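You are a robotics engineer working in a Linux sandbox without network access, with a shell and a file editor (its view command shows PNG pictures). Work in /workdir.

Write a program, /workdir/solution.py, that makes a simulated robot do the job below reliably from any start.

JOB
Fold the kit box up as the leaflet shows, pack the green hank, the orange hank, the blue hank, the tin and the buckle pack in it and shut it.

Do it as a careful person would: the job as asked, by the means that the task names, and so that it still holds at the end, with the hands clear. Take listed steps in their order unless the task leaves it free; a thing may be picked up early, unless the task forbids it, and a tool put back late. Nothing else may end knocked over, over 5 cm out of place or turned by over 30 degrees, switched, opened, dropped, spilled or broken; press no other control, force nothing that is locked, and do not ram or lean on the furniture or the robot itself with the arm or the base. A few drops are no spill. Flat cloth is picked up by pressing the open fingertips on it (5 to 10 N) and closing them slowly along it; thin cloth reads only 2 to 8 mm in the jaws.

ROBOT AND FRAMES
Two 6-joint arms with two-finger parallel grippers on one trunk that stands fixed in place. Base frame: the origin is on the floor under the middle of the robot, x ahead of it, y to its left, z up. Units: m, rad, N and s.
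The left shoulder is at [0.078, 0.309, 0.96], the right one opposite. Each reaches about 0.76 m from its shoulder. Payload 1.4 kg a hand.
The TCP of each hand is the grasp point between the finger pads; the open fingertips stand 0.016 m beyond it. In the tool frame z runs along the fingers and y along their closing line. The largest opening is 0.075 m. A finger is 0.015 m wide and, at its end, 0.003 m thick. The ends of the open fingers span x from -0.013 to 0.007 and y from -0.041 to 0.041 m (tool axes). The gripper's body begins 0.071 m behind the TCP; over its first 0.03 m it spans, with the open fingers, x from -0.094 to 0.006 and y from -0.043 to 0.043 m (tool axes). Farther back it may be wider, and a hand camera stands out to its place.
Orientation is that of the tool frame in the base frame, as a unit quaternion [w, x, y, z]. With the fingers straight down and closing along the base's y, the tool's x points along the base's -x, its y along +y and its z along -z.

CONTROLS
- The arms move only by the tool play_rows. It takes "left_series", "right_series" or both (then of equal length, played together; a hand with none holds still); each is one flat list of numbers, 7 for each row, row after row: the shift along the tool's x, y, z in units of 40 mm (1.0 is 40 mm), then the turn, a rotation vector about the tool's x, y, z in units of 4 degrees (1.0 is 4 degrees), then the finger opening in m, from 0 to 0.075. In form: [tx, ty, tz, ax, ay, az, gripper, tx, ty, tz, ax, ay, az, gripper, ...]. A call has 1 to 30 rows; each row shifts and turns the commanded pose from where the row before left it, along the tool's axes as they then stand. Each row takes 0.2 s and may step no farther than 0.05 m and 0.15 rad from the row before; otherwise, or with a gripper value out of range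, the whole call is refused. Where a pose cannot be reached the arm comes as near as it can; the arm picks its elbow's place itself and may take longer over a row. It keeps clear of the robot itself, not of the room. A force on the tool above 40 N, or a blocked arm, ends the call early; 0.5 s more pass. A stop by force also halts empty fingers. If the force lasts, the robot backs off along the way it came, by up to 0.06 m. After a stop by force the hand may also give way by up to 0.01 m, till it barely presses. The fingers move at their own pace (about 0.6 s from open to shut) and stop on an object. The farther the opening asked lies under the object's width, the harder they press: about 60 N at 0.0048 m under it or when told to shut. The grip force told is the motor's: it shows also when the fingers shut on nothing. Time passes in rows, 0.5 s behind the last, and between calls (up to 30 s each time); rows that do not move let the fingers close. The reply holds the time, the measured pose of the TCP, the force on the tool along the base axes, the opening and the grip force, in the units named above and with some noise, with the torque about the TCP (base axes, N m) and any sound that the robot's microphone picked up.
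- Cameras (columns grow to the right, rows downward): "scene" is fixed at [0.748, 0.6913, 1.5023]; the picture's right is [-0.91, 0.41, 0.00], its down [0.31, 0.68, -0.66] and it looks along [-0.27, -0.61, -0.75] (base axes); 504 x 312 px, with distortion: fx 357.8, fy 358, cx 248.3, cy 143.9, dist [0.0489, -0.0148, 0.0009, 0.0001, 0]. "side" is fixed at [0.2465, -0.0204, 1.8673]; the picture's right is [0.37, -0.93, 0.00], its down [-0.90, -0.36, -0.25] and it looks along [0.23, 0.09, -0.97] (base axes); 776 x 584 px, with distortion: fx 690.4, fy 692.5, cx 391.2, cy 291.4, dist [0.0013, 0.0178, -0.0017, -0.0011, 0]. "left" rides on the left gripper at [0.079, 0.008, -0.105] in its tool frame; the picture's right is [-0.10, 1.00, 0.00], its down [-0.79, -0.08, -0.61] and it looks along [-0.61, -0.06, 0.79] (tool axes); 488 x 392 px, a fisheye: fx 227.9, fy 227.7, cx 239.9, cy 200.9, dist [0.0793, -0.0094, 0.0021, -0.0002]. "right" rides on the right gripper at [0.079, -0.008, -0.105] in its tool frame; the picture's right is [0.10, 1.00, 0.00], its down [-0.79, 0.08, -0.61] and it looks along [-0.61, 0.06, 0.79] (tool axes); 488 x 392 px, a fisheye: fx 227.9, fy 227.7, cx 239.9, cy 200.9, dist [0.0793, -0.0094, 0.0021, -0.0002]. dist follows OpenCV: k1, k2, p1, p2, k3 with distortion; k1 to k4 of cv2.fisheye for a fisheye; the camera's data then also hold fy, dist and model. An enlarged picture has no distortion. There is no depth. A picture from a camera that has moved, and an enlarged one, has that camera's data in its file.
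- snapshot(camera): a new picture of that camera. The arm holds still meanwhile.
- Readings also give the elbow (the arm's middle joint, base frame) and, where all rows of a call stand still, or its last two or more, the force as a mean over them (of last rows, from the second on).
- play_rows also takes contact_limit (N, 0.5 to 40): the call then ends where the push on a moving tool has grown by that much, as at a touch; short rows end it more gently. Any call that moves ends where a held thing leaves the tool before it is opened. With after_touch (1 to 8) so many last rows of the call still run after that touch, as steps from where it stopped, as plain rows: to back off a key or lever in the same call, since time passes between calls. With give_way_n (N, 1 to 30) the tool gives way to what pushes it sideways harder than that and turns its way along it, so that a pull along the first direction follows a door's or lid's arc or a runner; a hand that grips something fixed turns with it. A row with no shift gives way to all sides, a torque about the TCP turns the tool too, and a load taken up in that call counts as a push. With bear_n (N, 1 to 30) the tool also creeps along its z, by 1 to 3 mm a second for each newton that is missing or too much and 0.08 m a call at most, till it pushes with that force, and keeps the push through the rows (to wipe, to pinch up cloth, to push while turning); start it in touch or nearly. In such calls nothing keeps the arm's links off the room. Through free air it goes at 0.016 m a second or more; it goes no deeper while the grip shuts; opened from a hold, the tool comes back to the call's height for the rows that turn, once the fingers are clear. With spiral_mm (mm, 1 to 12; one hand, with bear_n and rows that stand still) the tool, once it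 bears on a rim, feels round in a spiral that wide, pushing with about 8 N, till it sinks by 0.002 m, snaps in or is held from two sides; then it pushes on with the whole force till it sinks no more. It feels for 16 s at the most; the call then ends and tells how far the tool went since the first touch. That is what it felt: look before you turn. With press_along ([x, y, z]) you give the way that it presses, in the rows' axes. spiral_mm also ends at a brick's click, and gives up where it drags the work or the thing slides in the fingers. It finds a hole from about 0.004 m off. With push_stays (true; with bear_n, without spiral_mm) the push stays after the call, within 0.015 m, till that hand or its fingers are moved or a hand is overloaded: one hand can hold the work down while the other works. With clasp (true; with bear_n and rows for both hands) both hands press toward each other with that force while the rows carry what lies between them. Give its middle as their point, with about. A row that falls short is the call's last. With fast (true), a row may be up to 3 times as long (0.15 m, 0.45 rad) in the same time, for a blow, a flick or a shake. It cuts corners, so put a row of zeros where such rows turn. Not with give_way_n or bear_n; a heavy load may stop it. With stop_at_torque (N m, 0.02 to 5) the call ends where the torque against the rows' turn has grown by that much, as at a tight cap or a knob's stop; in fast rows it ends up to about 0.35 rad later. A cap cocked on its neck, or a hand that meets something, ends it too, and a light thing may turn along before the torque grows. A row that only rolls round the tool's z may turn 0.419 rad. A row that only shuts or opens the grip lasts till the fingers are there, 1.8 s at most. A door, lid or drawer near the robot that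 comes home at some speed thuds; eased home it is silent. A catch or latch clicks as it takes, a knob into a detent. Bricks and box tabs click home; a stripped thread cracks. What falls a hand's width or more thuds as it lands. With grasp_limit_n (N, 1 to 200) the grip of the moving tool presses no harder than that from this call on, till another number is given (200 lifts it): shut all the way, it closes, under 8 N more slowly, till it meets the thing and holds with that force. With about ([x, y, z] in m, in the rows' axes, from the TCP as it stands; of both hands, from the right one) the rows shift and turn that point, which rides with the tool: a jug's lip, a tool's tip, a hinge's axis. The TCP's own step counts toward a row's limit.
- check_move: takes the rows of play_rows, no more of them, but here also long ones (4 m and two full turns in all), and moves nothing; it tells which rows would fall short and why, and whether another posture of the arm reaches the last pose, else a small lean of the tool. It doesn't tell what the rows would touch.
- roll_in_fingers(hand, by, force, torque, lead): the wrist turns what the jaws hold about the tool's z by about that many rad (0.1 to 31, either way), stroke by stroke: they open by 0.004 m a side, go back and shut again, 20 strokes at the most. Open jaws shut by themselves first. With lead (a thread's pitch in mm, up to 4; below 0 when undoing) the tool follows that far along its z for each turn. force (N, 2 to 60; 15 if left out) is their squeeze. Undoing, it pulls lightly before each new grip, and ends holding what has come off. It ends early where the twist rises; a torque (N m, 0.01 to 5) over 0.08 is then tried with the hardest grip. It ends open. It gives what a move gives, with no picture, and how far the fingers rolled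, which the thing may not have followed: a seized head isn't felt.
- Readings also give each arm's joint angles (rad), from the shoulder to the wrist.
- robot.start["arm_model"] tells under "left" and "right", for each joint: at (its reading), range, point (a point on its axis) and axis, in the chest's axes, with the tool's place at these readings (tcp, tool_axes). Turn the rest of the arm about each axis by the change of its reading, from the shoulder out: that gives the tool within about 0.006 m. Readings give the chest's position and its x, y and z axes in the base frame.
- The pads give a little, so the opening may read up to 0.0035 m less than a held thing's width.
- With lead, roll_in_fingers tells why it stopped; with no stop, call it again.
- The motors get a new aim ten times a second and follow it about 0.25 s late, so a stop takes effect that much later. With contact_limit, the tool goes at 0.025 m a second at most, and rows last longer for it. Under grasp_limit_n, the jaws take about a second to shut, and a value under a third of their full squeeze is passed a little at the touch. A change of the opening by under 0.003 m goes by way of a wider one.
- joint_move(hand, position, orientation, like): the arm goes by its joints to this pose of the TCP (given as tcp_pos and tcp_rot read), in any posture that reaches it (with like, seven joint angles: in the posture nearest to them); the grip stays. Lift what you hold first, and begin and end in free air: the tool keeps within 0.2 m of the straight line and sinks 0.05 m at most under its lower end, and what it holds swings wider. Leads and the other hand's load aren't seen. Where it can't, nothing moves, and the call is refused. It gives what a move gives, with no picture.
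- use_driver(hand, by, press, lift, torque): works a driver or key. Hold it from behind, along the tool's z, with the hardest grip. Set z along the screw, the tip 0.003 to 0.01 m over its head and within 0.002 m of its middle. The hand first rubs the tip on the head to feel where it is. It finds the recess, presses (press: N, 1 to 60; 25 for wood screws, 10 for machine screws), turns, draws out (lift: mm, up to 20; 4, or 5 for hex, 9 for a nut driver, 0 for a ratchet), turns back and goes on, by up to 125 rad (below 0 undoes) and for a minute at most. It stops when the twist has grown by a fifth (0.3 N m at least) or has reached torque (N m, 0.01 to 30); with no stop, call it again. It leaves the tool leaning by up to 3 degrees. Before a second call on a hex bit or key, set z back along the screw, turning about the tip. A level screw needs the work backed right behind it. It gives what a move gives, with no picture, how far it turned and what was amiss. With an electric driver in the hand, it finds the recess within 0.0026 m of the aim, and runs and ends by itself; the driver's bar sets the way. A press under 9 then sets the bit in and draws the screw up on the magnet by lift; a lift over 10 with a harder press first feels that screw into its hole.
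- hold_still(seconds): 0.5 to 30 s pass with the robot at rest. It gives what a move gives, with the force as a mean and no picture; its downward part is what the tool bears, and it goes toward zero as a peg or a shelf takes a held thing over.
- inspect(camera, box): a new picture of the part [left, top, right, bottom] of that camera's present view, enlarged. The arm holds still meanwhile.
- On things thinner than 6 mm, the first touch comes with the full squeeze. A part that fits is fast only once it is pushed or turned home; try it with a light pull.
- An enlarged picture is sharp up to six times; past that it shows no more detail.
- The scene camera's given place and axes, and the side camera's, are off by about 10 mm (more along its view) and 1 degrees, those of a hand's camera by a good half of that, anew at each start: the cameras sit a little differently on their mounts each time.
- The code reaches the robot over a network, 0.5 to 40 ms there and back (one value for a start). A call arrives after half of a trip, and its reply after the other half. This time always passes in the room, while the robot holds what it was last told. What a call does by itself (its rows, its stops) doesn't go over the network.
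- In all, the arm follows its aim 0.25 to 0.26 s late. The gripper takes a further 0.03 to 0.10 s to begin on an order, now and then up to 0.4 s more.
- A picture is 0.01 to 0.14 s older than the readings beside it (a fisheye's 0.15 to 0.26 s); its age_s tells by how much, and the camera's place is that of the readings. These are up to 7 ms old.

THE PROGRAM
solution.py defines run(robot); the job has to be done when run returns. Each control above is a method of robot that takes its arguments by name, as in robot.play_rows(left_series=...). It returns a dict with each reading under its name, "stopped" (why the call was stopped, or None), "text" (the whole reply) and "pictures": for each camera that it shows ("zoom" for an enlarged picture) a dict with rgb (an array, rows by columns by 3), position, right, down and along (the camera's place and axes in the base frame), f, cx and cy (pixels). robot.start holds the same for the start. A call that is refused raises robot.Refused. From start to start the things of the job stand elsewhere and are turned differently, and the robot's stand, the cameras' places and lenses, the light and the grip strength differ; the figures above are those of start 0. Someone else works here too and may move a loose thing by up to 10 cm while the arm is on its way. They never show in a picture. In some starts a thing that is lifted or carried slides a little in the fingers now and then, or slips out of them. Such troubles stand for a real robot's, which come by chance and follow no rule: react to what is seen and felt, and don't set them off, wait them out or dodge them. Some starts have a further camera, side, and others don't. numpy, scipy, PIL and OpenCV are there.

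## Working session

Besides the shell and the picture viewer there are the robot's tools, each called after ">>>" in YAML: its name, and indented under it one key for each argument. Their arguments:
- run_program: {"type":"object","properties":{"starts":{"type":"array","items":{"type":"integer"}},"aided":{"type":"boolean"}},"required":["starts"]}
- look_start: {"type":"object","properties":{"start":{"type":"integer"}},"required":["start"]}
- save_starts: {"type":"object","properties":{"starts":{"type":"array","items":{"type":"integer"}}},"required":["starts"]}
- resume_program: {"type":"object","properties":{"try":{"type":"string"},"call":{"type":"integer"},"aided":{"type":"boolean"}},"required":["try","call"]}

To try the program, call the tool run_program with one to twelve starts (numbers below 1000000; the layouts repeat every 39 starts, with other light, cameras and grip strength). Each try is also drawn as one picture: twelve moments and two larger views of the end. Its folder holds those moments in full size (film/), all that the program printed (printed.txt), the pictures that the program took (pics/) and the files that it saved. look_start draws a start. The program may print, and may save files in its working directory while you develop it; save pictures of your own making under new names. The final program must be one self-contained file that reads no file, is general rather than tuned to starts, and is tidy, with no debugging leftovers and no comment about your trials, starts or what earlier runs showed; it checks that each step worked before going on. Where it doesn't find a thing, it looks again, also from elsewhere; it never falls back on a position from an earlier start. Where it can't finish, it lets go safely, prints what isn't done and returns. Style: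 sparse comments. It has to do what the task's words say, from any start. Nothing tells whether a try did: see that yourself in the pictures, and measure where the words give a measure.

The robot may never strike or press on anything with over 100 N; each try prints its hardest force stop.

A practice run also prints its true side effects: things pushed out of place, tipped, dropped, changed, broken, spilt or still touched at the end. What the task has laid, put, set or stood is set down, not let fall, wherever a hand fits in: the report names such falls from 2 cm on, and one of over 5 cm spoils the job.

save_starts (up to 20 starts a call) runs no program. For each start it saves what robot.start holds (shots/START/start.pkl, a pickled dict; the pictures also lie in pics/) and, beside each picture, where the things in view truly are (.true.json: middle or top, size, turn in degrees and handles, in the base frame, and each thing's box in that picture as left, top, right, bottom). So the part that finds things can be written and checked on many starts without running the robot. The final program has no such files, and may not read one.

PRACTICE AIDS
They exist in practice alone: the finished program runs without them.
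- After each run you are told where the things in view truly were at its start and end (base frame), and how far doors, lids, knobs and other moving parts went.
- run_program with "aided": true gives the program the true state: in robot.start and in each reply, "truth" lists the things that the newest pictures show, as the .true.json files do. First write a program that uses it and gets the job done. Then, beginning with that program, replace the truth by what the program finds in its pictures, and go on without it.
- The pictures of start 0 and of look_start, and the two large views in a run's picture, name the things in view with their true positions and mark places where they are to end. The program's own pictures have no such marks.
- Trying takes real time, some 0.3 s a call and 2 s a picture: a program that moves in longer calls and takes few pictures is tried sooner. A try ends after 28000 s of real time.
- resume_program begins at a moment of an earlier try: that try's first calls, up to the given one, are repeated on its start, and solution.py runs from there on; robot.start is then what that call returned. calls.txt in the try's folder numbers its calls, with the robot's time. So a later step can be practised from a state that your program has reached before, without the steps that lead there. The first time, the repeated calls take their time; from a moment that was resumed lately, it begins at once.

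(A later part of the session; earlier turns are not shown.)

```bash
cd /workdir; sed -n 300,562p src/f_fold.py
```

```text
            tip = self.tip(holder)
            if min(norm(self.at(*spot, 3) - tip) for spot in spots) < 0.025:
                beside = np.array([[self.aim[holder]], [self.sent(holder)]])
                for plan, _ in self.ranked([p for p in plans if p.hand != holder and p.cost < 1], blocks, beside):
                    self.go({plan.hand: self.adopt(plan).keys()[0]})
                    self.check(plan.hand)
                    self.vet(plan.hand, plan.keys())
                    return plan
            self.let_go(holder)
        plan, hold = self.pair(plans, blocks, spots, what)
        self.go({hold.hand: raised(hold.keys()[0], 0.07), plan.hand: plan.keys()[0]})
        self.check(hold.hand)
        self.vet(plan.hand, plan.keys())
        pressed = hold.keys()[0]
        self.move(hold.hand, [*landing(pressed), pressed], 0.15)
        self.world.loosen(0.002, 0.5)
        self.check(plan.hand)
        return plan

    def overfold_keys(self, name, goal, along, R, straighten, extra=0):
        """The shut fingers push a half raised wall over, and follow it as it springs back."""
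        crease, out, height = crease_frame(self.world, name, along)
        start, righting = self.angle(name), straighten * np.cross(EZ, R[:, 2])

        def key(angle, gap=0.0, radial=0.0, tangential=0.0):
            a, tool = rad(angle), expm(righting * np.clip((angle - 70) / 60, 0, 1)) @ R
            up, on = out * np.cos(a) + EZ * np.sin(a), EZ * np.cos(a) - out * np.sin(a)
            lap = min(0.017, height * np.sin(rad(min(start, 90))) - 0.003)
            beside = height * up + tool[:, 2] * lap + out * (0.008 + gap)
            over = (height - lap + 0.002) * up - on * (0.004 + gap)
            share = np.clip((angle - 80) / 40, 0, 1)
            point = crease + EZ * CARD / 2 + beside * (1 - share) + over * share
            return fingertip(point, tool, 0.0, on * tangential - up * radial)

        first = key(start, 0.012)
        keys = [key(a, 0, np.interp(a, (15, 45, 90, 130, 160), (9, 5, 0, 0, 1)) + extra / 5,
                    np.interp(a, (15, 45, 120, 160), (2, 4, 5.5, 10)) + extra)
                for a in np.interp(range(8), (0, 3, 7), (start, max(start, 80), goal))]
        back = np.linspace(goal, max(0.56 * goal - 3, start) - 18, 4)
        last = key(back[3], 0.006)
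        return [raised(first, 0.04), first, *keys, key(back[1]), key(back[2]), last, raised(last, 0.05)]

    def wall_angle(self, hand, name):
        """A wall's angle, as told by the fingertips that press on it; 0 if they are off it."""
        crease, out, height = crease_frame(self.world, name, 0)
        tip = self.tip(hand) - crease - EZ * CARD / 2
        return deg(np.arctan2(tip[2], tip @ out)) * (np.hypot(tip[2], tip @ out) < height + 0.005)

    def overfold(self, name, goal, hold, firmly=False):
        """Gives the angle that was felt; firmly, the push grows until the goal is felt."""
        s, start, out = np.sign(PANELS[name].pivot[0]), self.angle(name), crease_frame(self.world, name, 0)[1]
        spots = [(-20 * s, 45), (-20 * s, -45), (-55 * s, 0), (0, 115)] if name in SIDES else \
            [(-20 * s, 160), (-55 * s, 200), (-20 * s, 250), (40, 160), (-40, 160)]
        plans = [Plan(lean / 25 + 0.2 * abs(along) + (1 - straighten) * 4, hand,
                      partial(self.overfold_keys, name, goal, along, R, straighten * (R[:, 2] @ out > -0.2)))
                 for hand in HANDS for lean, R in STANCES for along in (0, -1, 1) for straighten in (1, 0.5)]
        plan = self.assisted(plans, self.blocks(*riders(name)), spots, f"the {name}")
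        hand, keys, felt = plan.hand, plan.keys(), 0
        log("overfold", name, goal, hand, round(plan.cost, 2), plan.keys.args[2], plan.keys.args[3][:, 2], plan.keys.args[4])
        with self.touching(hand):
            self.move(hand, keys[1:-4], 0.08, rest=1 if firmly else hold)
            if firmly:
                for extra in np.arange(1.5, 14, 1.5):
                    self.trace("push %.0f" % self.wall_angle(hand, name), hand)
                    harder = plan.keys(extra)[-5]
                    if not 0 < self.wall_angle(hand, name) < goal - 2 or self.strains(hand, harder):
                        break
                    self.move(hand, [harder], rest=1)
                self.wait(hold / 5)
            felt = self.wall_angle(hand, name)
            self.trace("over %.0f" % felt, None)
            self.move(hand, keys[-4:], 0.1, rest=2)
        self.world.expect(name, max(0.58 * (felt or goal) - 3, start), 15 if not felt else 8 if felt > 1.2 * start else 3)
        for ear in riders(name)[1:] if firmly else ():
            self.world.expect(ear, -22, 15)
        self.look(hand)
        if not felt:
            self.measure(hand, name, 0, 115)
        self.trace("after", hand)
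        return felt

    def strains(self, hand, key):
        """Whether the push of this key would bend the wrist more than the robot allows."""
        q = self.aim[hand]
        return abs(q + self.bending(hand, q, key.push) - self.q[hand])[3:].max() > rad(17)

    def twist_keys(self, name, flip, outward, sideways):
        """One finger backs the side from within, next to the crease, while the other bends the ear in."""
        (R, t), angles, panel = self.world.frame(), self.world.angles(), PANELS[name]
        s, end = np.sign(panel.outline[0])
        tilt = R @ turn(EX, -end * outward) @ turn(EY, sideways) @ R.T

        def key(ear, gap):
            places = fold({panel.parent: min(angles[panel.parent], 83), name: ear}, R, t)
            (E, a), (F, b) = places[panel.parent], places[name]
            backing, bending = E @ mm([s * 143, end * 70, 3 + gap]) + a, F @ mm([s * 143, end * 121, -gap]) + b
            tool = axes(-tilt[:, 2], flip * (bending - backing))
            width = min(OPEN, abs(tool[:, 1] @ (bending - backing)))
            return fingertip((backing + bending) / 2, tool, width, offset=tool @ [-0.003, 0, -0.011])

        first, last = key(angles[name], 17 + abs(sideways) / 7), key(30, 15)
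        return [backed(first, 0.045), first, *(key(ear, 8) for ear in (20, 45, 70)), last, backed(last, 0.04)]

    def sweep_keys(self, name, flip, outward, sideways):
        """The inner finger sweeps an ear round; then the pair pinches it against the side."""
        (R, t), angles, panel = self.world.frame(), self.world.angles(), PANELS[name]
        s, end = np.sign(panel.outline[0])

        def key(ear, side, radius, width, share, force=0):
            E, shift = fold({panel.parent: side, name: ear}, R, t)[name]
            tool = R @ turn(EX, -end * outward * share) @ turn(EY, sideways) @ axes(-EZ, flip * s * EX)
            body = 8 * abs(np.sin(rad(ear))) + 7 * max(0, np.cos(rad(ear)))
            radius += 8 * max(0, np.cos(rad(ear))) * (flip * s * end > 0)
            point = E @ mm([s * 122, end * (78.3 + radius), -body]) + shift
            return fingertip(point, tool, width / 1000, E[:, 2] * force, -flip * tool[:, 1] * width / 2000)

        stand = np.clip(angles[panel.parent], 86, 95)
        sweep = [(50, stand + 4, 47, 62, 0.9, 2), (75, stand + 2, 47, 73, 0.7, 2.5), (100, 88, 46, 73, 0.45, 2),
                 (125, 86, 44, 59, 0.2, 1), (150, 86, 42, 36, 0), (178, 88, 42, 0, 0)]
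        keys = [key(min(angles[name], 60) - 25, angles[panel.parent], 47, 44, 1), *(key(*row) for row in sweep)]
        keys += [key(140, 89, 38, 29, 0), key(105, 89, 36, 40, 0), key(78, 88, 36, 44, 0)]
        return [raised(keys[0], 0.055), *keys, raised(keys[-1], 0.055)]

    def sags(self, side):
        """Whether a side has to be folded over again, while its ears still allow it."""
        return self.angle(side) < 76 and max(map(self.angle, riders(side)[1:])) < 40

    def at_ear(self, name, keys, fussy):
        sign = 1 if "front" in name else -1
        spots = [(0, y) for y in ((165, 110, 60) if sign > 0 else (-110, -60) if self.angle("front wall") < 15 else (-22, 10))]
        plans = [Plan(abs(sideways) / 20 + fussy * (sideways / 20) ** 2 + abs(outward - 8 * fussy) / 40, hand,
                      partial(keys, name, flip, outward, sideways))
                 for hand in HANDS for flip in (1, -1) for outward in (0, 18, 35)
                 for sideways in (0, -10, 10, -20, 20, -28, 28)]
        plan, before = self.assisted(plans, self.blocks(name, PANELS[name].parent), spots, f"the {name}"), self.angle(name)
        self.measure(plan.hand, name, -90, 116)
        log(name, plan.hand, plan.keys.args[1:])
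        if abs(self.angle(name) - before) > 20 or self.sags(PANELS[name].parent):
            raise Moved(f"the {name} stands otherwise")
        return plan.hand, plan.keys()

    def ear_left(self, hand, name, expected):
        side = PANELS[name].parent
        self.world.expect(name, expected, 10)
        self.world.unsettle(side, 4)
        self.measure(hand, name, -90, 116)
        self.trace("ear left", hand)

    def twist_ear(self, name):
        hand, keys = self.at_ear(name, self.twist_keys, 0)
        with self.touching(hand):
            self.move(hand, keys[1:5], 0.1, 0.7, rest=2, grasp_limit_n=15)
            self.trace("twist", hand)
            self.move(hand, keys[5:], 0.15, 0.7, rest=2)
        self.ear_left(hand, name, 34)

    def sweep_ear(self, name):
        (hand, keys), pinched = self.at_ear(name, self.sweep_keys, 1.5), False
        with self.touching(hand):
            self.move(hand, keys[1:-4], 0.1, rest=22, grasp_limit_n=15)
            pinched = 0.004 < self.opening(hand) < 0.025
            self.trace("ear", hand)
            self.move(hand, keys[-4:], 0.12, rest=2)
        self.ear_left(hand, name, 97 if pinched else 50)

    def chain(self, x, front, top, inner, reach, depth=0):
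        """A point on the inner wall (mm), with the front wall's three creases at these angles."""
        E, t = fold({"front wall": front, "wall top": top, "inner wall": inner}, *self.world.frame())["inner wall"]
        return E @ mm([x, -141.4 - reach, depth]) + t

    def across(self, point, slope, flip, lean, width, finger=0, force=(0, 0)):
        """A key for a hand that points toward the lid and down by slope; finger 1 is the one nearer to the lid."""
        R, a = self.world.frame()[0], rad(slope)
        closing = R @ [0, np.sin(a), np.cos(a)]
        tool = turn(closing, lean) @ axes(R @ [0, np.cos(a), -np.sin(a)], closing * flip)
        return fingertip(point, tool, width / 1000, R @ [0, *force], closing * finger * width / 2000)

    def lift_keys(self, x, flip, lean, slope):
        """The hand pinches the inner wall and draws the front wall up by it."""
        def key(front, total, width, force=0):
            return self.across(self.chain(x, front, (total - front) / 4, (total - front) * 0.75, 30, 1.5),
                               total, flip, lean, width, 0, force * np.array([np.sin(rad(front)), np.cos(rad(front))]))

        first, last = key(0, slope, 56), key(42, 72, 50)
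        keys = [key(front, slope + (95 - slope) * min(1, front / 50), 0, min(3, front / 10)) for front in range(0, 91, 15)]
        return [backed(first, 0.06), first, *keys, key(60, 85, 0), key(42, 72, 0), last, backed(last, 0.05)]

    def front_plans(self, keys, slopes, places):
        return [Plan(abs(lean) / 30 + j / 3 + i / 2, hand, partial(keys, x * flip, flip, lean, slope))
                for hand in HANDS for flip in (1, -1) for lean in (0, -15, 15, -28, 28) for j, x in enumerate(places)
                for i, slope in enumerate(slopes)]

    def lift_front(self):
        spots = [(x, y) for y in (15, 30) for x in (0, -45, 45)]
        plans = self.front_plans(self.lift_keys, (52, 60), (0, -25, 25))
        plan = self.assisted(plans, self.blocks(*FRONT), spots, "the front wall")
        hand, keys = plan.hand, plan.keys()
        log("lift", hand, plan.keys.args)
        with self.touching(hand):
            self.move(hand, keys[1:3], 0.08, rest=4, grasp_limit_n=40)
            self.trace("pinched", None)
            self.move(hand, keys[3:9], 0.07, rest=5)
            self.trace("lift", None)
            self.move(hand, [*keys[9:-1], *keys[-2:]], 0.1, rest=2)
        for name, angle, spread in zip(FRONT, (42, 5, 22), (12, 3, 12)):
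            self.world.expect(name, angle, spread)
        self.look(hand)
        self.trace("lifted", hand)

    def heel_key(self, x, flip, width, force=0, height=57):
        """The fingers straddle the front wall, and the hand's heel bears on its top."""
        B, R = self.world.frame()[0], self.across(np.zeros(3), 90, flip, 25 * flip, 0).R
        heel = R @ HEEL
        return fingertip(self.at(x + 1000 * heel @ B[:, 0], -78, height), R, width / 1000, -EZ * force, heel)

    def seat_keys(self, x, flip, *_):
        above = self.heel_key(x, flip, 34, height=62)
        return [raised(above, 0.05), above, self.heel_key(x, flip, 0, 28)]

    def roll_keys(self, x, flip, lean, slope, rebend=False, extra=0):
        """One finger rolls the inner wall over the ears while the other keeps the front wall upright.

        With rebend, the front wall leads: that moves the bend from the first crease of its top to the second.
        """
        first, bent = self.angle("front wall"), self.bent()

        def key(front, bend, slope, span, force=(0, 0), gap=0):
            point = self.chain(x, front, bend / 5, bend * 0.8, 33, -2 - gap)
            return self.across(point, slope, flip, lean, span / np.sin(rad(slope)), 1, force)

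        def behind(front, reach, width, force, gap=0):
            E, t = fold({"front wall": front}, *self.world.frame())["front wall"]
            return self.across(E @ mm([x, -81.5 - reach, -gap]) + t, slope, flip, lean, width, -1, (force, 0))

        if rebend:
            keys = [behind(first, 42, 64, 0, 14), behind(62, 42, 64, 2), behind(78, 38, 60, 5), behind(90, 34, 52, 8)]
        else:
            keys = [key(first, bent, slope, 36, gap=18), key(60, min(bent + 20, 85), slope, 44, (2, 0)),
                    key(82, np.clip(bent + 30, 68, 90), slope, 46, (3, -2)), key(87, 88, slope, 46, (3.5, -3.5))]
        keys += [key(90, 94, 60, 37, (5, -7)), key(90, 130, 68, 33, (6, -10 - extra)), key(90, 155, 78, 23, (6, -10))]
        pinch = self.across(self.at(x, -78, 24), 88, flip, lean, 0, 0, (0, -3))
        return [backed(keys[0], 0.04), *keys, pinch, *self.seat_keys(x, flip)]

    def press_tabs(self, hand, x, flip):
        """Presses the pinched wall down till its tabs enter; as the fingers open, the whole push drives them home."""
        heel = partial(self.heel_key, x, flip)
        q = self.solve(hand, heel(0))
        force = min(28, MOST_GAP / norm(self.arms[hand].jacobian(q)[2][:3] @ self.bending(hand, q, heel(0, 1).push)))
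        for grip in (13, 18, 10, 25):
            self.move(hand, [heel(0, 2, 60)], 0.06, 0.3, rest=3, grasp_limit_n=grip)
            self.move(hand, [heel(0, force)], rest=5)
            self.trace("press %.0f" % force, hand)
            self.move(hand, [heel(18, force)], rest=8)
            self.trace("open", hand)
            if self.clicked:
                for _ in range(2):
                    self.move(hand, [heel(18, 8), heel(18, force)], rest=4)
                    self.trace("again", hand)
                break
        self.move(hand, [heel(18)])

    def roll_front(self, rebend):
        """Rolls the front wall in, or if it stands already, presses its tabs home."""
```

```bash
cd /workdir; sed -n 1,300p src/g_job.py
```

```text
# Views of the table for the left hand, mirrored for the right: place, turn inward, pitch and roll.
SURVEY = [((0.33, 0.32, 0.98), 0, 0, 0), ((0.41, 0.28, 1.0), 10, 38, 0), ((0.38, 0.2, 0.98), 40, 8, 0)]
SECOND_SURVEY = [((0.27, 0.3, 0.93), -20, 0, 0), ((0.44, 0.3, 0.96), -15, 22, 0), ((0.36, 0.16, 1.0), 10, 20, 0)]
CLOSE_VIEWS = [((0.46, 0.17, 0.86), 0, 28, 17), ((0.42, 0.16, 0.84), 75, 6, -17)]
# Where the things go in the box (mm), their length along its y.
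SLOTS = {"tin": [(56, -30)], "buckle pack": [(53, 34)]}
LEAST_HELD = 0.012
TIN_LAST = sorted(THINGS, key=lambda name: name == "tin")
HANK_SLOTS = [(-62, 4), (-25, 4), (12, 4)]


def lump(name, place, floor=0.0):
    return turn(EZ, place.yaw), np.r_[place.xy, TABLE + floor + THINGS[name][2] / 2], THINGS[name] / 2


class Job(Folder):
    def __init__(self, robot):
        super().__init__(robot)
        self.leaflet, self.home, self.barred, self.tight = [], None, [], False
        self.things, self.packed, self.stocked = {}, {}, False
        self.moves_left = dict.fromkeys(THINGS, 3)

    def tour(self, stations, shift=np.zeros(3)):
        """Pictures from both hands at these stations."""
        views = []
        for place, yaw, pitch, roll in stations:
            goals = {h: Key(np.array(place) * [1, s, 1] + shift,
                            turn(EZ, -s * yaw) @ expm(rad([s * roll, -pitch, 0])) @ DOWN, OPEN)
                     for h, s in zip(HANDS, (1, -1))}
            with suppress(Trouble):
                self.go(goals)
            views += [self.view(h) for h in HANDS]
        return views

    def cameras(self, views):
        return [self.world.camera(view)[0] for view in views]

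    def locate_box(self, views, yaws):
        """Finds the box anywhere on the table; tells whether the pictures bear it out."""
        world, results = self.world, []
        places = find_card(self.cameras(views), world.angles(), yaws)
        turned = [place for place in places if abs(wrap(rad(place.yaw - places[0].yaw))) > 2]
        start = world.x, world.P
        for place in places[:1] + turned[:1]:
            world.x, world.P = start[0].copy(), start[1].copy()
            world.put([*place.xy, rad(place.yaw)], 0.02, 4)
            results.append((np.mean([world.fit(view) for view in views]), world.x, world.P))
        matched, *state = max(results, key=lambda result: result[0])
        world.x, world.P = state if matched > 0.55 else start
        self.seen(views[-1], matched)
        return matched > 0.55

    def survey(self):
        views = []
        for stations in (SURVEY, SECOND_SURVEY):
            new = self.tour(stations)
            for view in new:
                self.world.see_fingertips(view)
            views += new
            if self.locate_box(views, range(0, 360, 4)):
                break
        else:
            raise Trouble("the box was not found")
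        cameras = self.cameras(views)
        self.world.table = find_table(cameras, self.world.places())
        foot = find_leaflet(cameras, self.world.table, self.world.places())
        self.leaflet = [board(foot)] if foot.score > 0.25 else []
        (_, right), (_, left) = self.world.table
        self.furniture = self.leaflet + [(np.eye(3), np.array([0.5, y, 0]), np.array([1, 0.5, height])) for y, height in
                                         ((right - 0.5, 2), (left + 0.51, TABLE + 0.15), (left + 0.58, TABLE + 0.3))]
        if not all([self.spot(name, cameras) for name in TIN_LAST]):
            cameras += self.cameras(self.tour(SECOND_SURVEY))
            for name in TIN_LAST:
                self.spot(name, cameras)
        self.home = self.best_place()
        log("table", self.world.table.ravel(), "leaflet", foot.xy, foot.yaw, "home", self.home, [(n[:4], round(float(p.score), 2), *p.xy.round(3).tolist()) for n, p in self.things.items()])

    def floor(self, xy):
        """The height of the card, if any, that a thing at this place lies on."""
        places = {name: place for name, place in self.world.places().items() if name in ("base", "back wall", "lid")}
        return max(0, 1 - cast(places, np.r_[xy, TABLE + 1], np.r_[xy, TABLE][None])[1][0])

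    def spot(self, name, cameras, near=None, floors=(0,)):
        """Looks for a thing near a place or all over the table, and notes where it lies."""
        bounds = self.world.table + mm([(-25, 20), (0, -20)]) if near is None else near[:2] + mm([[-150], [150]])
        others = [block for other_name, block in self.loose.items() if other_name != name]
        places = [(find_thing(cameras, name, bounds, self.leaflet, others, floor), floor) for floor in floors]
        place = max((place._replace(score=place.score - 10 * max(0, abs(self.floor(place.xy) - floor) - 0.01))
                     for place, floor in places), key=lambda place: place.score)
        log("spot", name, round(float(place.score), 2), place.xy, place.yaw)
        expected = near is not None and norm(place.xy - near[:2]) < 0.015
        if place.score < (0.7 if name == "tin" else 0.45) - 0.12 * expected:
            return False
        if name in self.things:
            place = place._replace(yaw=place.yaw + 180 * round((self.things[name].yaw - place.yaw) / 180))
        self.things[name], self.loose[name] = place, lump(name, place, self.floor(place.xy))
        return True

    def outlines(self, places):
        """Points round the card as it stands now, with the box at each of these places."""
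        outline = np.vstack([RINGS[name] @ R.T + t for name, (R, t) in fold(self.world.angles()).items()])
        return np.array([outline @ expm(EZ * yaw).T + (x, y, TABLE) for x, y, yaw in places])

    def passing(self, goal):
        """Whether each loose thing is in the way as the box slides to this place, and its gap at the end."""
        near = each_gap(self.loose.values(), self.outlines(np.linspace(self.world.place(), goal, 7)), 0)[:, 1:]
        return near.min(0) < np.minimum(0.005, near[0] - 0.002), near[-1]

    def best_place(self):
        """Where the box is best worked on: in reach of both arms, on the table and clear of the rest."""
        now = self.world.place()
        straight = np.pi * round(now[2] / np.pi)
        inset, margin = (0.08, 0.012) if self.tight else (0.112, 0.03)

        def awkward(place):
            miss = (place - [0.41, -0.04 * np.cos(straight), straight]) / [0.03, 0.05, rad(10)]
            tried = sum((abs(place - barred) < (0.014, 0.05, rad(8))).all() for barred in self.barred)
            inward = max(0, self.world.table[0, 0] + inset - place[0]) / 0.002
            return miss @ miss + inward + max(0, place[0] - 0.415) / 0.008 + 5 * tried

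        best = np.inf, now
        grid = itertools.product(np.arange(0.33, 0.465, 0.005), np.arange(-0.12, 0.125, 0.02), rad(np.arange(-12, 13, 3)))
        for place in sorted(np.array(list(grid)) + [0, 0, straight], key=awkward):
            if awkward(place) > best[0]:
                break
            cost = awkward(place) + max(0, margin - gaps(self.leaflet, self.outlines([place]), 0)[0]) / 0.001
            if cost < best[0]:
                for name, hit, gap in zip(self.loose, *self.passing(place)):
                    cost += (3 if self.moves_left[name] else 12) if hit else max(0, 0.035 - gap) / 0.025
                best = min(best, (cost, place), key=lambda entry: entry[0])
        return best[1]

    def handles(self):
        """The ways to pinch a standing wall, each with its cost."""
        def side(name, y, flip, lean):
            (R, t), s = self.world.places()[name], np.sign(PANELS[name].pivot[0])
            tool = self.world.frame()[0] @ turn(EX, lean) @ axes(-EZ, flip * EX)
            return fingertip(R @ mm([s * 133, y, 1.5]) + t, tool, 0.04)

        def inner(x, flip, lean, slope):
            return self.lift_keys(x, flip, lean, slope)[1]._replace(width=np.interp(slope, (52, 64), (0.066, OPEN)))

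        found = [(abs(y) / 100 + abs(lean) / 40, partial(side, name, y, flip, lean))
                 for name in SIDES if self.angle(name) > 65
                 for y in (0, -35, 35) for flip in (1, -1) for lean in (0, -20, 20)]
        if self.angle("front wall") < 15 and self.bent() > 21:
            found += [(0.5 + abs(x) / 100 + abs(lean) / 40 + slope / 100, partial(inner, x, flip, lean, slope))
                      for x in (0, -45, 45) for flip in (1, -1) for lean in (0, -15, 15, -28, 28) for slope in (52, 64)]
        return found

    def slide_keys(self, handle, goal):
        (R, t), grip, keys = self.world.frame(), handle(), []
        for place in np.linspace(self.world.place(), goal, 4):
            B, b = self.world.frame(place)
            keys.append(Key(B @ R.T @ (grip.p - t) + b, B @ R.T @ grip.R, 0.0))
        last = keys[-1]._replace(width=grip.width)
        return [backed(grip, 0.055), grip, *keys, last, backed(last, 0.055)]

    def slide(self):
        """Pinches a standing wall and slides the box by it to its working place."""
        now = self.world.place()
        plans = [Plan(cost + 4 * (1 - share), hand, partial(self.slide_keys, handle, now + share * (self.home - now)))
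                 for cost, handle in self.handles() for hand in HANDS for share in (1, 0.5)]
        plan = self.choose(plans, self.obstacles(), "a wall to move the box by")
        hand = plan.hand
        log("slide", hand, plan.cost, plan.keys.args[0].args, plan.keys.args[1])
        self.go({hand: plan.keys()[0], other(hand): self.parked(other(hand))})
        self.check(hand)
        keys, t = plan.keys(), self.world.frame()[1]
        with self.touching(hand):
            self.move(hand, keys[1:3], 0.08, rest=4, grasp_limit_n=40)
            if self.opening(hand) > 0.001:
                p, A = self.pose(hand)
                self.move(hand, keys[3:6], 0.08, 0.3, rest=1)
                self.settle(hand, 0.004)
                self.trace("slid", hand)
                q, B = self.pose(hand)
                spin = logm(B @ A.T)[2]
                self.world.put([*(q + expm(EZ * spin) @ (t - p))[:2], self.world.place()[2] + spin], 0.008, 3)
                self.move(hand, [keys[6], *keys[6:]], 0.1, rest=2)
            else:
                self.shunned += self.chosen
                self.move(hand, [keys[1], keys[1], keys[0]], 0.1, rest=2)
        for name in (*FRONT[1:], *SIDES):
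            self.world.unsettle(name, 4 if self.angle(name) > 3 else 0)
        self.look(hand)
        self.trace("placed", hand)

    def off_place(self):
        """How far the box is from its working place; 1 is near enough."""
        return (abs(self.world.place() - self.home) / (0.009, 0.025, rad(4))).max()

    def make_way(self):
        """Sets aside what the box would push along; where there is no room for that, the box goes elsewhere."""
        while names := [name for name, hit in zip(self.loose, self.passing(self.home)[0]) if hit and self.moves_left[name]]:
            self.moves_left[names[0]] -= 1
            self.set_aside(names[0])
            if not self.moves_left[names[0]]:
                self.home = self.best_place()

    def centre(self, slack):
        if self.off_place() > slack * (1 + 2 * (self.angle("lid") > 20)) and self.handles():
            self.lift_hands()
            self.make_way()
            for _ in range(3):
                self.slide()
                if self.off_place() <= 1:
                    break

    def lift_hands(self):
        for hand in HANDS:
            if self.push[hand].any():
                self.let_go(hand)

    def leave(self):
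        self.free_hands()
        with suppress(Trouble):
            self.go({hand: self.parked(hand) for hand in HANDS})

    def recover(self):
        """Frees both hands and finds the box anew."""
        self.free_hands()
        self.laden.clear()
        for name, angle in self.world.angles().items():
            self.world.unsettle(name, 8 if angle > 5 else 2)
        yaws = deg(self.world.place()[2]) + np.arange(-60, 61, 4)
        if not any(self.locate_box(self.tour(stations), yaws) for stations in (SURVEY[::2], SECOND_SURVEY)):
            raise Lost("the box was not found again")

    def move_home(self):
        """Chooses another working place."""
        if self.off_place() <= 1:
            self.tight = not self.tight
            self.barred.append(self.world.place())
        self.home = self.best_place()

    def achieve(self, what, done, act, tries, slack=2.5):
        """Repeats a step until the box shows that it is done."""
        self.shunned, self.barred, self.chosen, bars = [], [], [], 0
        while tries > 0 and not done():
            before, last, self.chosen = self.world.x[BOX + 3:].copy(), self.chosen, []
            tries -= 1
            try:
                self.centre(slack)
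                act()
            except Moved:
                self.shunned += last * bool((self.world.x[BOX + 3:] - before).min() < -rad(15))
                continue
            except Barred as why:
                log("TROUBLE", what, why)
                self.shunned += self.chosen * 2
                tries, bars = tries + 0.7, bars + 1
                if bars % 5 == 0:
                    self.move_home()
                    slack = 1
            except OutOfReach as why:
                log("TROUBLE", what, why)
                self.move_home()
                slack = 1
            except Trouble as why:
                log("TROUBLE", what, why)
                self.recover()
            if (self.world.x[BOX + 3:] - before).max() < rad(8):
                self.shunned += self.chosen
        if not done():
            raise Trouble(f"could not {what}")

    def calibrate(self):
        x, y, yaw = self.world.place()
        for view in self.tour(CLOSE_VIEWS, np.array([min(0, x - 0.41), y + 0.07 * np.cos(yaw), 0])):
            self.world.see_fingertips(view)
            self.world.fit(view)

    def raise_wall(self, name, enough, goal):
        """Lifts a flat wall until it can be pushed, and folds it so far over that it springs back to its place."""
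        folds = []

        def act():
            if self.angle(name) < 20:
                return self.lift_edge(name)
            last = folds[-1] + np.clip((enough + 3 - self.angle(name)) / 0.6, 3, 14) if folds else goal
            felt = self.overfold(name, min(last, goal + 4 if name in SIDES else 176),
                                 10 if name in WINGS and not folds else 25, name in SIDES)
            folds.append(max(felt, goal - 4) if name in SIDES else last)

        self.achieve(f"raise the {name}", lambda: self.angle(name) > enough - 2 * max(0, len(folds) - 1), act, 18, 1.7)
        self.trace("KEEP " + name, None)

    def fold_ear(self, name):
        side = PANELS[name].parent

        def act():
            if self.angle(side) < 20:
                self.lift_edge(side)
            elif self.sags(side):
                self.overfold(side, 151, 25, True)
            elif self.angle(name) < 18:
                self.twist_ear(name)
```

```bash
cd /workdir; sed -n 300,600p src/g_job.py
```

```text
                self.twist_ear(name)
            else:
                self.sweep_ear(name)

        self.achieve(f"fold the {name} in", lambda: self.angle(name) > 86, act, 12)
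        self.trace("KEEP " + name, None)

    def bend_inner_wall(self):
        strokes = []

        def act():
            if len(strokes) > 3:
                self.centre(2.5)
            strokes.append("inner wall" if self.bent() > 6 else "wall top")
            self.lift_edge(strokes[-1])

        self.calibrate()
        self.achieve("bend the inner wall", lambda: self.bent() > 33 - len(strokes), act, 12, np.inf)
        self.trace("KEEP bent", None)

    def raise_sides(self):
        for name in SIDES[::-1 if np.cos(self.home[2]) > 0 else 1]:
            self.raise_wall(name, 85, 151)

    def fold_ears(self):
        for name in EARS:
            self.fold_ear(name)
        self.world.fix(EARS[2:], 96)

    def close_front(self):
        nudged, rebend = set(), itertools.cycle((False, True))

        def act():
            # An ear of a side that leans out stands in the way of the inner wall.
            leaning = [name for name in SIDES if self.angle(name) < 85 and name not in nudged]
            if leaning:
                self.overfold(leaning[0], 100, 3)
                nudged.add(leaning[0])
            elif self.angle("front wall") < 24:
                self.lift_front()
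                self.trace("KEEP lifted", None)
            else:
                self.roll_front(next(rebend) and self.bent() > 70)
                nudged.clear()

        self.clicked = False
        self.achieve("close the front wall", lambda: self.clicked and self.angle("front wall") > 80, act, 12)
        self.world.fix((*FRONT, *SIDES, *EARS[:2]), 89.5)
        self.trace("KEEP tray", None)

    def fold_lid(self):
        jams = []

        def risen():
            return self.angle("back wall") + self.angle("lid") > 13 and (len(jams) > 2 or not any(jams[-1:]))

        def act():
            # An ear that has come out again jams the back wall.
            ear = min(EARS[2:], key=self.angle)
            if self.angle(ear) < 82:
                return self.sweep_ear(ear)
            hand, flat = self.raise_lid()
            jams.append(not flat)
            if not risen():
                self.go({hand: self.overlook(hand, 80, 140), other(hand): self.parked(other(hand))})
                for ear in EARS[2:]:
                    self.world.fixed.discard(ear)
                    self.measure(hand, ear, 30, 116)

        for name in WINGS:
            self.raise_wall(name, 89, 168)
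        self.raise_wall("flap", 47, 94)
        self.achieve("raise the lid", risen, act, 9, 1.7)
        self.world.fix(EARS[2:], 96)
        self.trace("KEEP raised", None)

    def grip_key(self, name, point, yaw, flip, pitch, shift, skew=0, roll=0):
        """The open fingers down to the floor on both sides of a thing that lies at this point."""
        R = turn(EZ, yaw + skew) @ turn(EX, roll) @ turn(EY, pitch) @ axes(-EZ, flip * EY)
        width = min(OPEN, THINGS[name][1] + 0.026 + abs(skew) / 3000)
        return fingertip(point + turn(EZ, yaw) @ [shift, 0, 0.002 + width / 2 * abs(np.sin(rad(roll)))], R, width)

    def pick_keys(self, name, spin, *style):
        place = self.things[name]
        grip = self.grip_key(name, np.r_[place.xy, TABLE + self.floor(place.xy)], place.yaw + spin, *style)
        return [raised(backed(grip, 0.06), 0.06), grip, backed(grip, 0.06), raised(backed(grip, 0.02), 0.04)]

    def put_keys(self, name, slot, spin, *style):
        grip = self.grip_key(name, self.at(*slot, 2), deg(self.world.place()[2]) + spin, *style)
        grip = grip._replace(width=THINGS[name][1] + 0.011)
        return [raised(grip, 0.09), grip]

    def pick_plans(self, name):
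        tin, hank = name == "tin", "hank" in name
        for style in itertools.product(range(0, 180, 30) if tin else (0,), (1, -1), (0, -15, 15, -28, 28, -38, 38, -45, 45),
                                       (0, -0.018, 0.018) if hank else (0,), (0,) if tin else (0, -15, 15, -30, 30),
                                       (0, -8, 8, -15, 15)):
            pitch, shift, skew, roll = style[2:]
            cost = abs(pitch) / 30 + abs(shift) / 0.02 + (skew / 20) ** 2 + (roll / 11) ** 2
            yield from (Plan(cost, hand, partial(self.pick_keys, name, *style)) for hand in HANDS)

    def best_put(self, name, slots, hand, flip, pitch, shift):
        """The best way to set down a thing that is held so; the hand may stand a little straighter than it did."""
        hank = "hank" in name
        puts = [Plan(i / 10 + abs(np.cos(rad(spin))) + abs(turned) / 12 + eased / (8 if hank else 16), hand,
                     partial(self.put_keys, name, slot, spin + turned, flip, pitch - np.sign(pitch) * eased, shift))
                for i, slot in enumerate(slots) for spin in range(90, 450, 180 if hank else 90)
                for turned in ((0, -8, 8) if hank else (0, -20, 20)) for eased in (0, 12, 24)[:3 - hank] if eased <= abs(pitch)]
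        return next(self.ranked(puts, self.blocks("base", *SIDES, *EARS)), (None,))[0]

    def carry_plans(self, name, slots):
        """The best way to pick a thing up that lets the same hand set it down in one of these slots."""
        places, best, best_put = self.world.places(), (np.inf, None, None), cache(partial(self.best_put, name, slots))
        others = [block for other_name, block in self.loose.items() if other_name != name]
        walls = others + slabs({n: place for n, place in places.items() if n not in ("base", "back wall", "lid")})
        for pick, _ in self.ranked(self.pick_plans(name), [TABLE_TOP, *others, *slabs(places)]):
            if pick.cost > best[0]:
                break
            grip, put = pick.keys()[1], best_put(pick.hand, *pick.keys.args[2:5])
            fingers = hand_spheres(grip.width)[-FINGERS:]
            crowding = max(0, 0.006 - gaps(walls, (grip.p + fingers[:, :3] @ grip.R.T)[None], fingers[:, 3])[0])
            if put:
                best = min(best, (pick.cost + put.cost + crowding / 0.004, pick, put), key=lambda entry: entry[0])
        if best[1] is None:
            del self.things[name]
            raise OutOfReach(f"no way to reach the {name}")
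        put = self.adopt(best[2])
        self.chosen.pop()
        return self.adopt(best[1]), put

    def search(self, name):
        views = []
        for stations in (SURVEY, SECOND_SURVEY):
            views += self.tour(stations)
            self.look(views[-1]["hand"], views[-1])
            if self.spot(name, self.cameras(views), None, (0, 0.025, 0.05)):
                return
        self.forget(name)
        raise Trouble(f"the {name} was not found")

    def forget(self, name):
        self.things.pop(name, None)
        self.loose.pop(name, None)

    def in_tray(self, name):
        """Whether a thing lies within the tray's walls."""
        (R, t), (B, middle, half) = self.world.frame(), self.loose[name]
        reach = half[:2] if name == "tin" else abs((R.T @ B)[:2, :2]) @ half[:2]
        log("in tray", name, (R.T @ (middle - t) * 1000).round(), reach * 1000)
        return (abs((R.T @ (middle - t))[:2] - mm([0, 2])) + reach < mm([106, 82])).all()

    def set_down(self, hand, key):
        held = key._replace(width=0.0)
        self.move(hand, [raised(held, 0.04)], 0.1, rest=1)
        self.settle(hand, 0.003)
        self.move(hand, landing(held, 3), 0.08, rest=2)
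        self.trace("down", hand)
        self.move(hand, [key, key, key, raised(key, 0.03), raised(key, 0.11)], 0.1, rest=2)
        self.laden.discard(hand)

    def pick_up(self, name, pick):
        """Looks at a thing from above, grips and lifts it; gives the key of the grip."""
        hand, before = pick.hand, self.things[name]
        goals = {hand: pick.keys()[0], other(hand): self.parked(other(hand))}
        self.go(goals)
        if not self.spot(name, self.cameras([self.view(hand)]), before.xy, {0, round(self.floor(before.xy), 2)}):
            self.search(name)
            self.go(goals)
        if norm(self.things[name].xy - before.xy) > 0.02 or abs(self.things[name].yaw - before.yaw) > 20:
            raise Moved(f"the {name} has moved")
        _, grip, above, lifted = pick.keys()
        self.move(hand, [above, backed(grip, 0.028)], rest=1)
        self.settle(hand, 0.003)
        self.move(hand, landing(grip, 1.5), 0.08, rest=1)
        self.move(hand, [grip._replace(width=0.0)], rest=6, grasp_limit_n=22)
        for _ in range(5):
            if self.reply[hand + "_grip_force"] < 13:
                self.wait(0.5)
        self.trace("grip", hand)
        if not LEAST_HELD < self.opening(hand) < THINGS[name][1] + 0.01:
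            self.move(hand, [grip, grip, grip, above], rest=2)
            raise Moved(f"the {name} was missed")
        self.forget(name)
        self.laden.add(hand)
        self.move(hand, [lifted._replace(width=0.0)], 0.1)
        self.still_held(hand, name)
        return grip

    def still_held(self, hand, name):
        if self.opening(hand) < LEAST_HELD:
            self.laden.discard(hand)
            raise Moved(f"the {name} has slipped out")

    def fetch(self, name, slots):
        """Takes a thing to one of these slots, or back to where it lay if that fails; gives its slot and turn."""
        if name not in self.things:
            self.search(name)
        pick, put = self.carry_plans(name, slots)
        hand = pick.hand
        log("pack", name, hand, round(pick.cost, 2), pick.keys.args[1:], round(put.cost, 2), put.keys.args[1:])
        grip = self.pick_up(name, pick)
        try:
            self.go({hand: put.keys()[0]._replace(width=0.0)}, 1)
            self.check(hand)
        except Trouble:
            if self.opening(hand) > LEAST_HELD:
                self.go({hand: raised(grip, 0.06)._replace(width=0.0)}, 1)
                self.set_down(hand, grip)
            raise
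        self.trace("carried", hand)
        self.still_held(hand, name)
        self.set_down(hand, put.keys()[1])
        self.world.loosen(0.004, 1.5)
        return put.keys.args[1:3]

    def set_aside(self, name):
        """Takes a thing out of the box's way, to a free place on the table."""
        (R, t), (low, high) = self.world.frame(), self.world.table
        shifts = np.array(list(itertools.product(np.arange(-0.2, 0.21, 0.02), repeat=2)))
        spots = np.c_[self.loose[name][1][:2] + shifts, np.full(len(shifts), TABLE)]
        card = self.outlines(np.linspace(self.world.place(), self.home, 5)).reshape(-1, 3)
        others = [block for other_name, block in self.loose.items() if other_name != name]
        room = np.min([cdist(spots, card).min(1) - 0.02, gaps(others + self.leaflet, spots[:, None], 0),
                       (spots[:, :2] - low).min(1) - 0.015, (high - spots[:, :2]).min(1) - 0.015], 0)
        room[cast(self.world.places(), t + EZ, spots)[0] >= 0] = 0
        costs = norm(shifts, axis=1) / 0.1 + np.maximum(0, 0.09 - room) / 0.008 + np.maximum(0, spots[:, 0] - 0.55) / 0.03
        slots = [tuple(((spots[i] - t) @ R)[:2] * 1000) for i in costs.argsort()[:8] if room[i] > 0.045]
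        if slots:
            slot, spin = self.fetch(name, slots)
            self.things[name] = Place(1, self.at(*slot, 0)[:2], deg(self.world.place()[2]) + spin)
            self.loose[name] = lump(name, self.things[name])

    def take_stock(self):
        """Looks into the tray; a thing that does not show there is sought on the table before it counts as covered."""
        views, missing = [], set(THINGS)
        for hand in sorted(HANDS, key=lambda hand: norm(self.pose(hand)[0] - self.at(0, 0, 0))):
            self.go({hand: self.overlook(hand, 0, 160), other(hand): self.parked(other(hand))})
            views.append(self.look(hand))
            missing -= {name for name in TIN_LAST if self.spot(name, self.cameras(views), self.at(0, 0, 0), (CARD,))
                        and self.in_tray(name)}
            if not missing:
                break
        for name in missing:
            with suppress(Trouble):
                self.search(name)
        for name in THINGS:
            if name in missing and name in self.loose and not self.in_tray(name):
                del self.packed[name]
            else:
                self.forget(name)
        self.stocked = len(self.packed) == len(THINGS)

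    def pack(self):
        tries = dict.fromkeys(THINGS, 0)

        def act():
            missing = [name for name in THINGS if name not in self.packed]
            if not missing:
                return self.take_stock()
            name = min(missing, key=lambda name: tries[name] // 5)
            tries[name] += 1
            slots = [slot for slot in SLOTS.get(name, HANK_SLOTS) if slot not in self.packed.values()]
            self.packed[name] = self.fetch(name, slots)[0]
            self.trace("KEEP " + name, None)

        self.lift_hands()
        self.achieve("pack the things", lambda: self.stocked, act, 30, 3)
        self.trace("KEEP packed", None)

    def shut(self):
        self.achieve("shut the lid", lambda: self.angle("back wall") + self.angle("lid") > 171, self.shut_lid, 5, 1.7)


def run(robot):
    job = Job(robot)
    steps = [("find the box", job.survey), ("bend the inner wall", job.bend_inner_wall),
             ("raise the sides", job.raise_sides), ("fold the ears in", job.fold_ears),
             ("close the front wall", job.close_front), ("fold the wings and the flap", job.fold_lid),
             ("pack the things", job.pack), ("shut the lid", job.shut)]
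    for i, (_, step) in enumerate(steps):
        try:
            step()
        except Exception as why:
            print(f"Not done: {', '.join(what for what, _ in steps[i:])} ({why}).")
            break
    else:
        print("The box is folded, packed and shut.")
    job.leave()
```

```bash
cd /workdir; cat dev/st.py; python3 dev/st.py | tail -70
```

```text
import re,glob,ast,sys,collections
import numpy as np
rows=[]
for d in sorted(glob.glob('/workdir/runs/1[01]*_start*')):
    try: L=open(d+'/log.txt').read().split('\n')
    except: continue
    for i,l in enumerate(L):
        m=re.match(r'  stroke (.*) flip (\S+) lean (\S+) tilt (\S+) along (\S+)',l)
        if not m: continue
        name=m.group(1); key={'left wing':'left lid wing','right wing':'right lid wing','flap':'lid flap'}.get(name,name)
        g=L[i+1]; 
        def tr(l):
            k=re.findall(r'\{[^}]*\}',l); return ast.literal_eval(k[-1]) if k else None
        def ang(D): return D.get(key,0)+(D.get('inner wall',0) if name=='wall top' else 0)
        a=tr(g)
        if a is None: continue
        box=re.search(r'\[\((\S+), (\S+), (\S+),',g.replace('np.float64(','')); 
        look=None; stop=False
        for l2 in L[i+2:i+14]:
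            if l2.startswith('stopped'): stop=True
            if l2.startswith('  look'): look=tr(l2)
            if re.match(r'\d+ after',l2): break
        else: continue
        b=tr(l2); bel=(look or {}).get(name,0)+((look or {}).get('inner wall',0) if name=='wall top' else 0)
        rev=abs(float(box.group(3)))>90
        near={'left':'near','righ':'far'}.get(name[:4],'')
        if rev and near: near={'near':'far','far':'near'}[near]
        rows.append((d[14:],int(g.split()[0]),near+' '+name.split()[-1] if near else name+(' rev' if rev else ''),g.split()[2],*map(int,m.groups()[1:]),ang(a),ang(b),bel,stop,rev,float(box.group(1))))
G=collections.defaultdict(list)
for r in rows:
    if r[8]<8: G[(r[2],r[3],r[4],r[5],r[12] if 'wall' not in r[2] and 'flap' not in r[2] else '')].append(r)
for k in sorted(G,key=str):
    R=G[k]; print(k,len(R),'fail',sum(r[9]<r[8]+6 for r in R),'stop',sum(r[11] for r in R),'wrong',sum(abs(r[9]-r[10])>10 for r in R),' '.join('%s:%d(t%d,a%d)'%(r[0][:3]+'_'+r[0][9:],r[9],r[6],r[7]) for r in R if r[9]<r[8]+6)[:170])
('far side', 'L', -1, -20, False) 6 fail 2 stop 0 wrong 0 104_167:0(t34,a1) 104_199:4(t34,a1)
('far side', 'L', -1, -20, True) 1 fail 0 stop 0 wrong 0 
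('far side', 'L', 1, -20, False) 3 fail 0 stop 1 wrong 0 
('far side', 'L', 1, -20, True) 2 fail 0 stop 2 wrong 0 
('far side', 'L', 1, 0, False) 2 fail 0 stop 0 wrong 0 
('far side', 'L', 1, 0, True) 1 fail 0 stop 0 wrong 0 
('far side', 'R', -1, 0, False) 3 fail 2 stop 0 wrong 0 108_1045:1(t34,a-1) 110_1045:5(t34,a-1)
('far side', 'R', -1, 20, False) 14 fail 2 stop 1 wrong 0 103_159:0(t34,a-1) 104_204:1(t34,a-1)
('far side', 'R', 1, 0, False) 5 fail 1 stop 0 wrong 0 105_250:3(t34,a-1)
('far side', 'R', 1, 20, False) 8 fail 1 stop 2 wrong 0 103_159:2(t34,a0)
('far wing', 'L', -1, -20, False) 4 fail 0 stop 0 wrong 0 
('far wing', 'L', -1, 0, False) 24 fail 6 stop 0 wrong 1 103_159:6(t34,a0) 103_180:4(t34,a1) 105_243:5(t34,a1) 105_249:6(t34,a0) 110_1045:4(t34,a0) 110_166:6(t34,a1)
('far wing', 'L', -1, 20, False) 1 fail 0 stop 0 wrong 0 
('far wing', 'L', 1, 0, False) 7 fail 0 stop 0 wrong 0 
('far wing', 'R', -1, 0, True) 2 fail 1 stop 0 wrong 0 101_149:1(t34,a0)
('far wing', 'R', -1, 20, True) 3 fail 3 stop 0 wrong 0 108_1089:0(t34,a0) 108_1089:0(t34,a1) 110_1050:0(t34,a0)
('far wing', 'R', 1, 0, True) 2 fail 0 stop 2 wrong 0 
('far wing', 'R', 1, 20, True) 3 fail 1 stop 0 wrong 0 108_1050:0(t34,a0)
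('flap rev', 'R', -1, 0, '') 3 fail 0 stop 0 wrong 0 
('flap', 'L', 1, 0, '') 31 fail 0 stop 0 wrong 0 
('inner wall rev', 'L', 1, -20, '') 4 fail 0 stop 0 wrong 0 
('inner wall', 'L', -1, 20, '') 1 fail 0 stop 0 wrong 0 
('inner wall', 'R', -1, -20, '') 4 fail 0 stop 0 wrong 0 
('inner wall', 'R', -1, 0, '') 10 fail 0 stop 0 wrong 0 
('inner wall', 'R', -1, 20, '') 15 fail 0 stop 0 wrong 0 
('near side', 'L', -1, 0, False) 11 fail 1 stop 0 wrong 0 104_167:3(t34,a1)
('near side', 'L', -1, 0, True) 3 fail 0 stop 0 wrong 0 
('near side', 'L', -1, 20, True) 1 fail 0 stop 1 wrong 0 
('near side', 'R', 1, 0, False) 24 fail 2 stop 3 wrong 1 104_170:0(t34,a-1) 104_170:1(t27,a0)
('near wing', 'L', -1, -20, False) 28 fail 16 stop 0 wrong 15 103_193:0(t34,a0) 103_193:1(t34,a0) 103_193:5(t34,a0) 104_167:8(t34,a0) 108_1045:0(t34,a0) 108_1045:0(t34,a0) 108_1045:1(t34,a-1) 108_1045:4(t34,a0) 110_1045:0(t34,a0) 11
('near wing', 'L', -1, 0, False) 17 fail 3 stop 2 wrong 0 104_167:3(t34,a0) 104_170:3(t34,a0) 105_255:6(t34,a0)
('near wing', 'L', 1, 0, False) 3 fail 0 stop 0 wrong 0 
('near wing', 'L', 1, 20, False) 1 fail 0 stop 0 wrong 0 
('near wing', 'R', 1, 0, True) 3 fail 0 stop 0 wrong 0 
('wall top rev', 'L', 1, -20, '') 4 fail 0 stop 0 wrong 0 
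('wall top', 'L', -1, 20, '') 1 fail 0 stop 0 wrong 0 
('wall top', 'R', -1, -20, '') 6 fail 1 stop 0 wrong 0 108_1045:9(t34,a0)
('wall top', 'R', -1, 0, '') 22 fail 1 stop 0 wrong 0 108_1045:5(t34,a0)
('wall top', 'R', -1, 20, '') 5 fail 0 stop 0 wrong 0 
```

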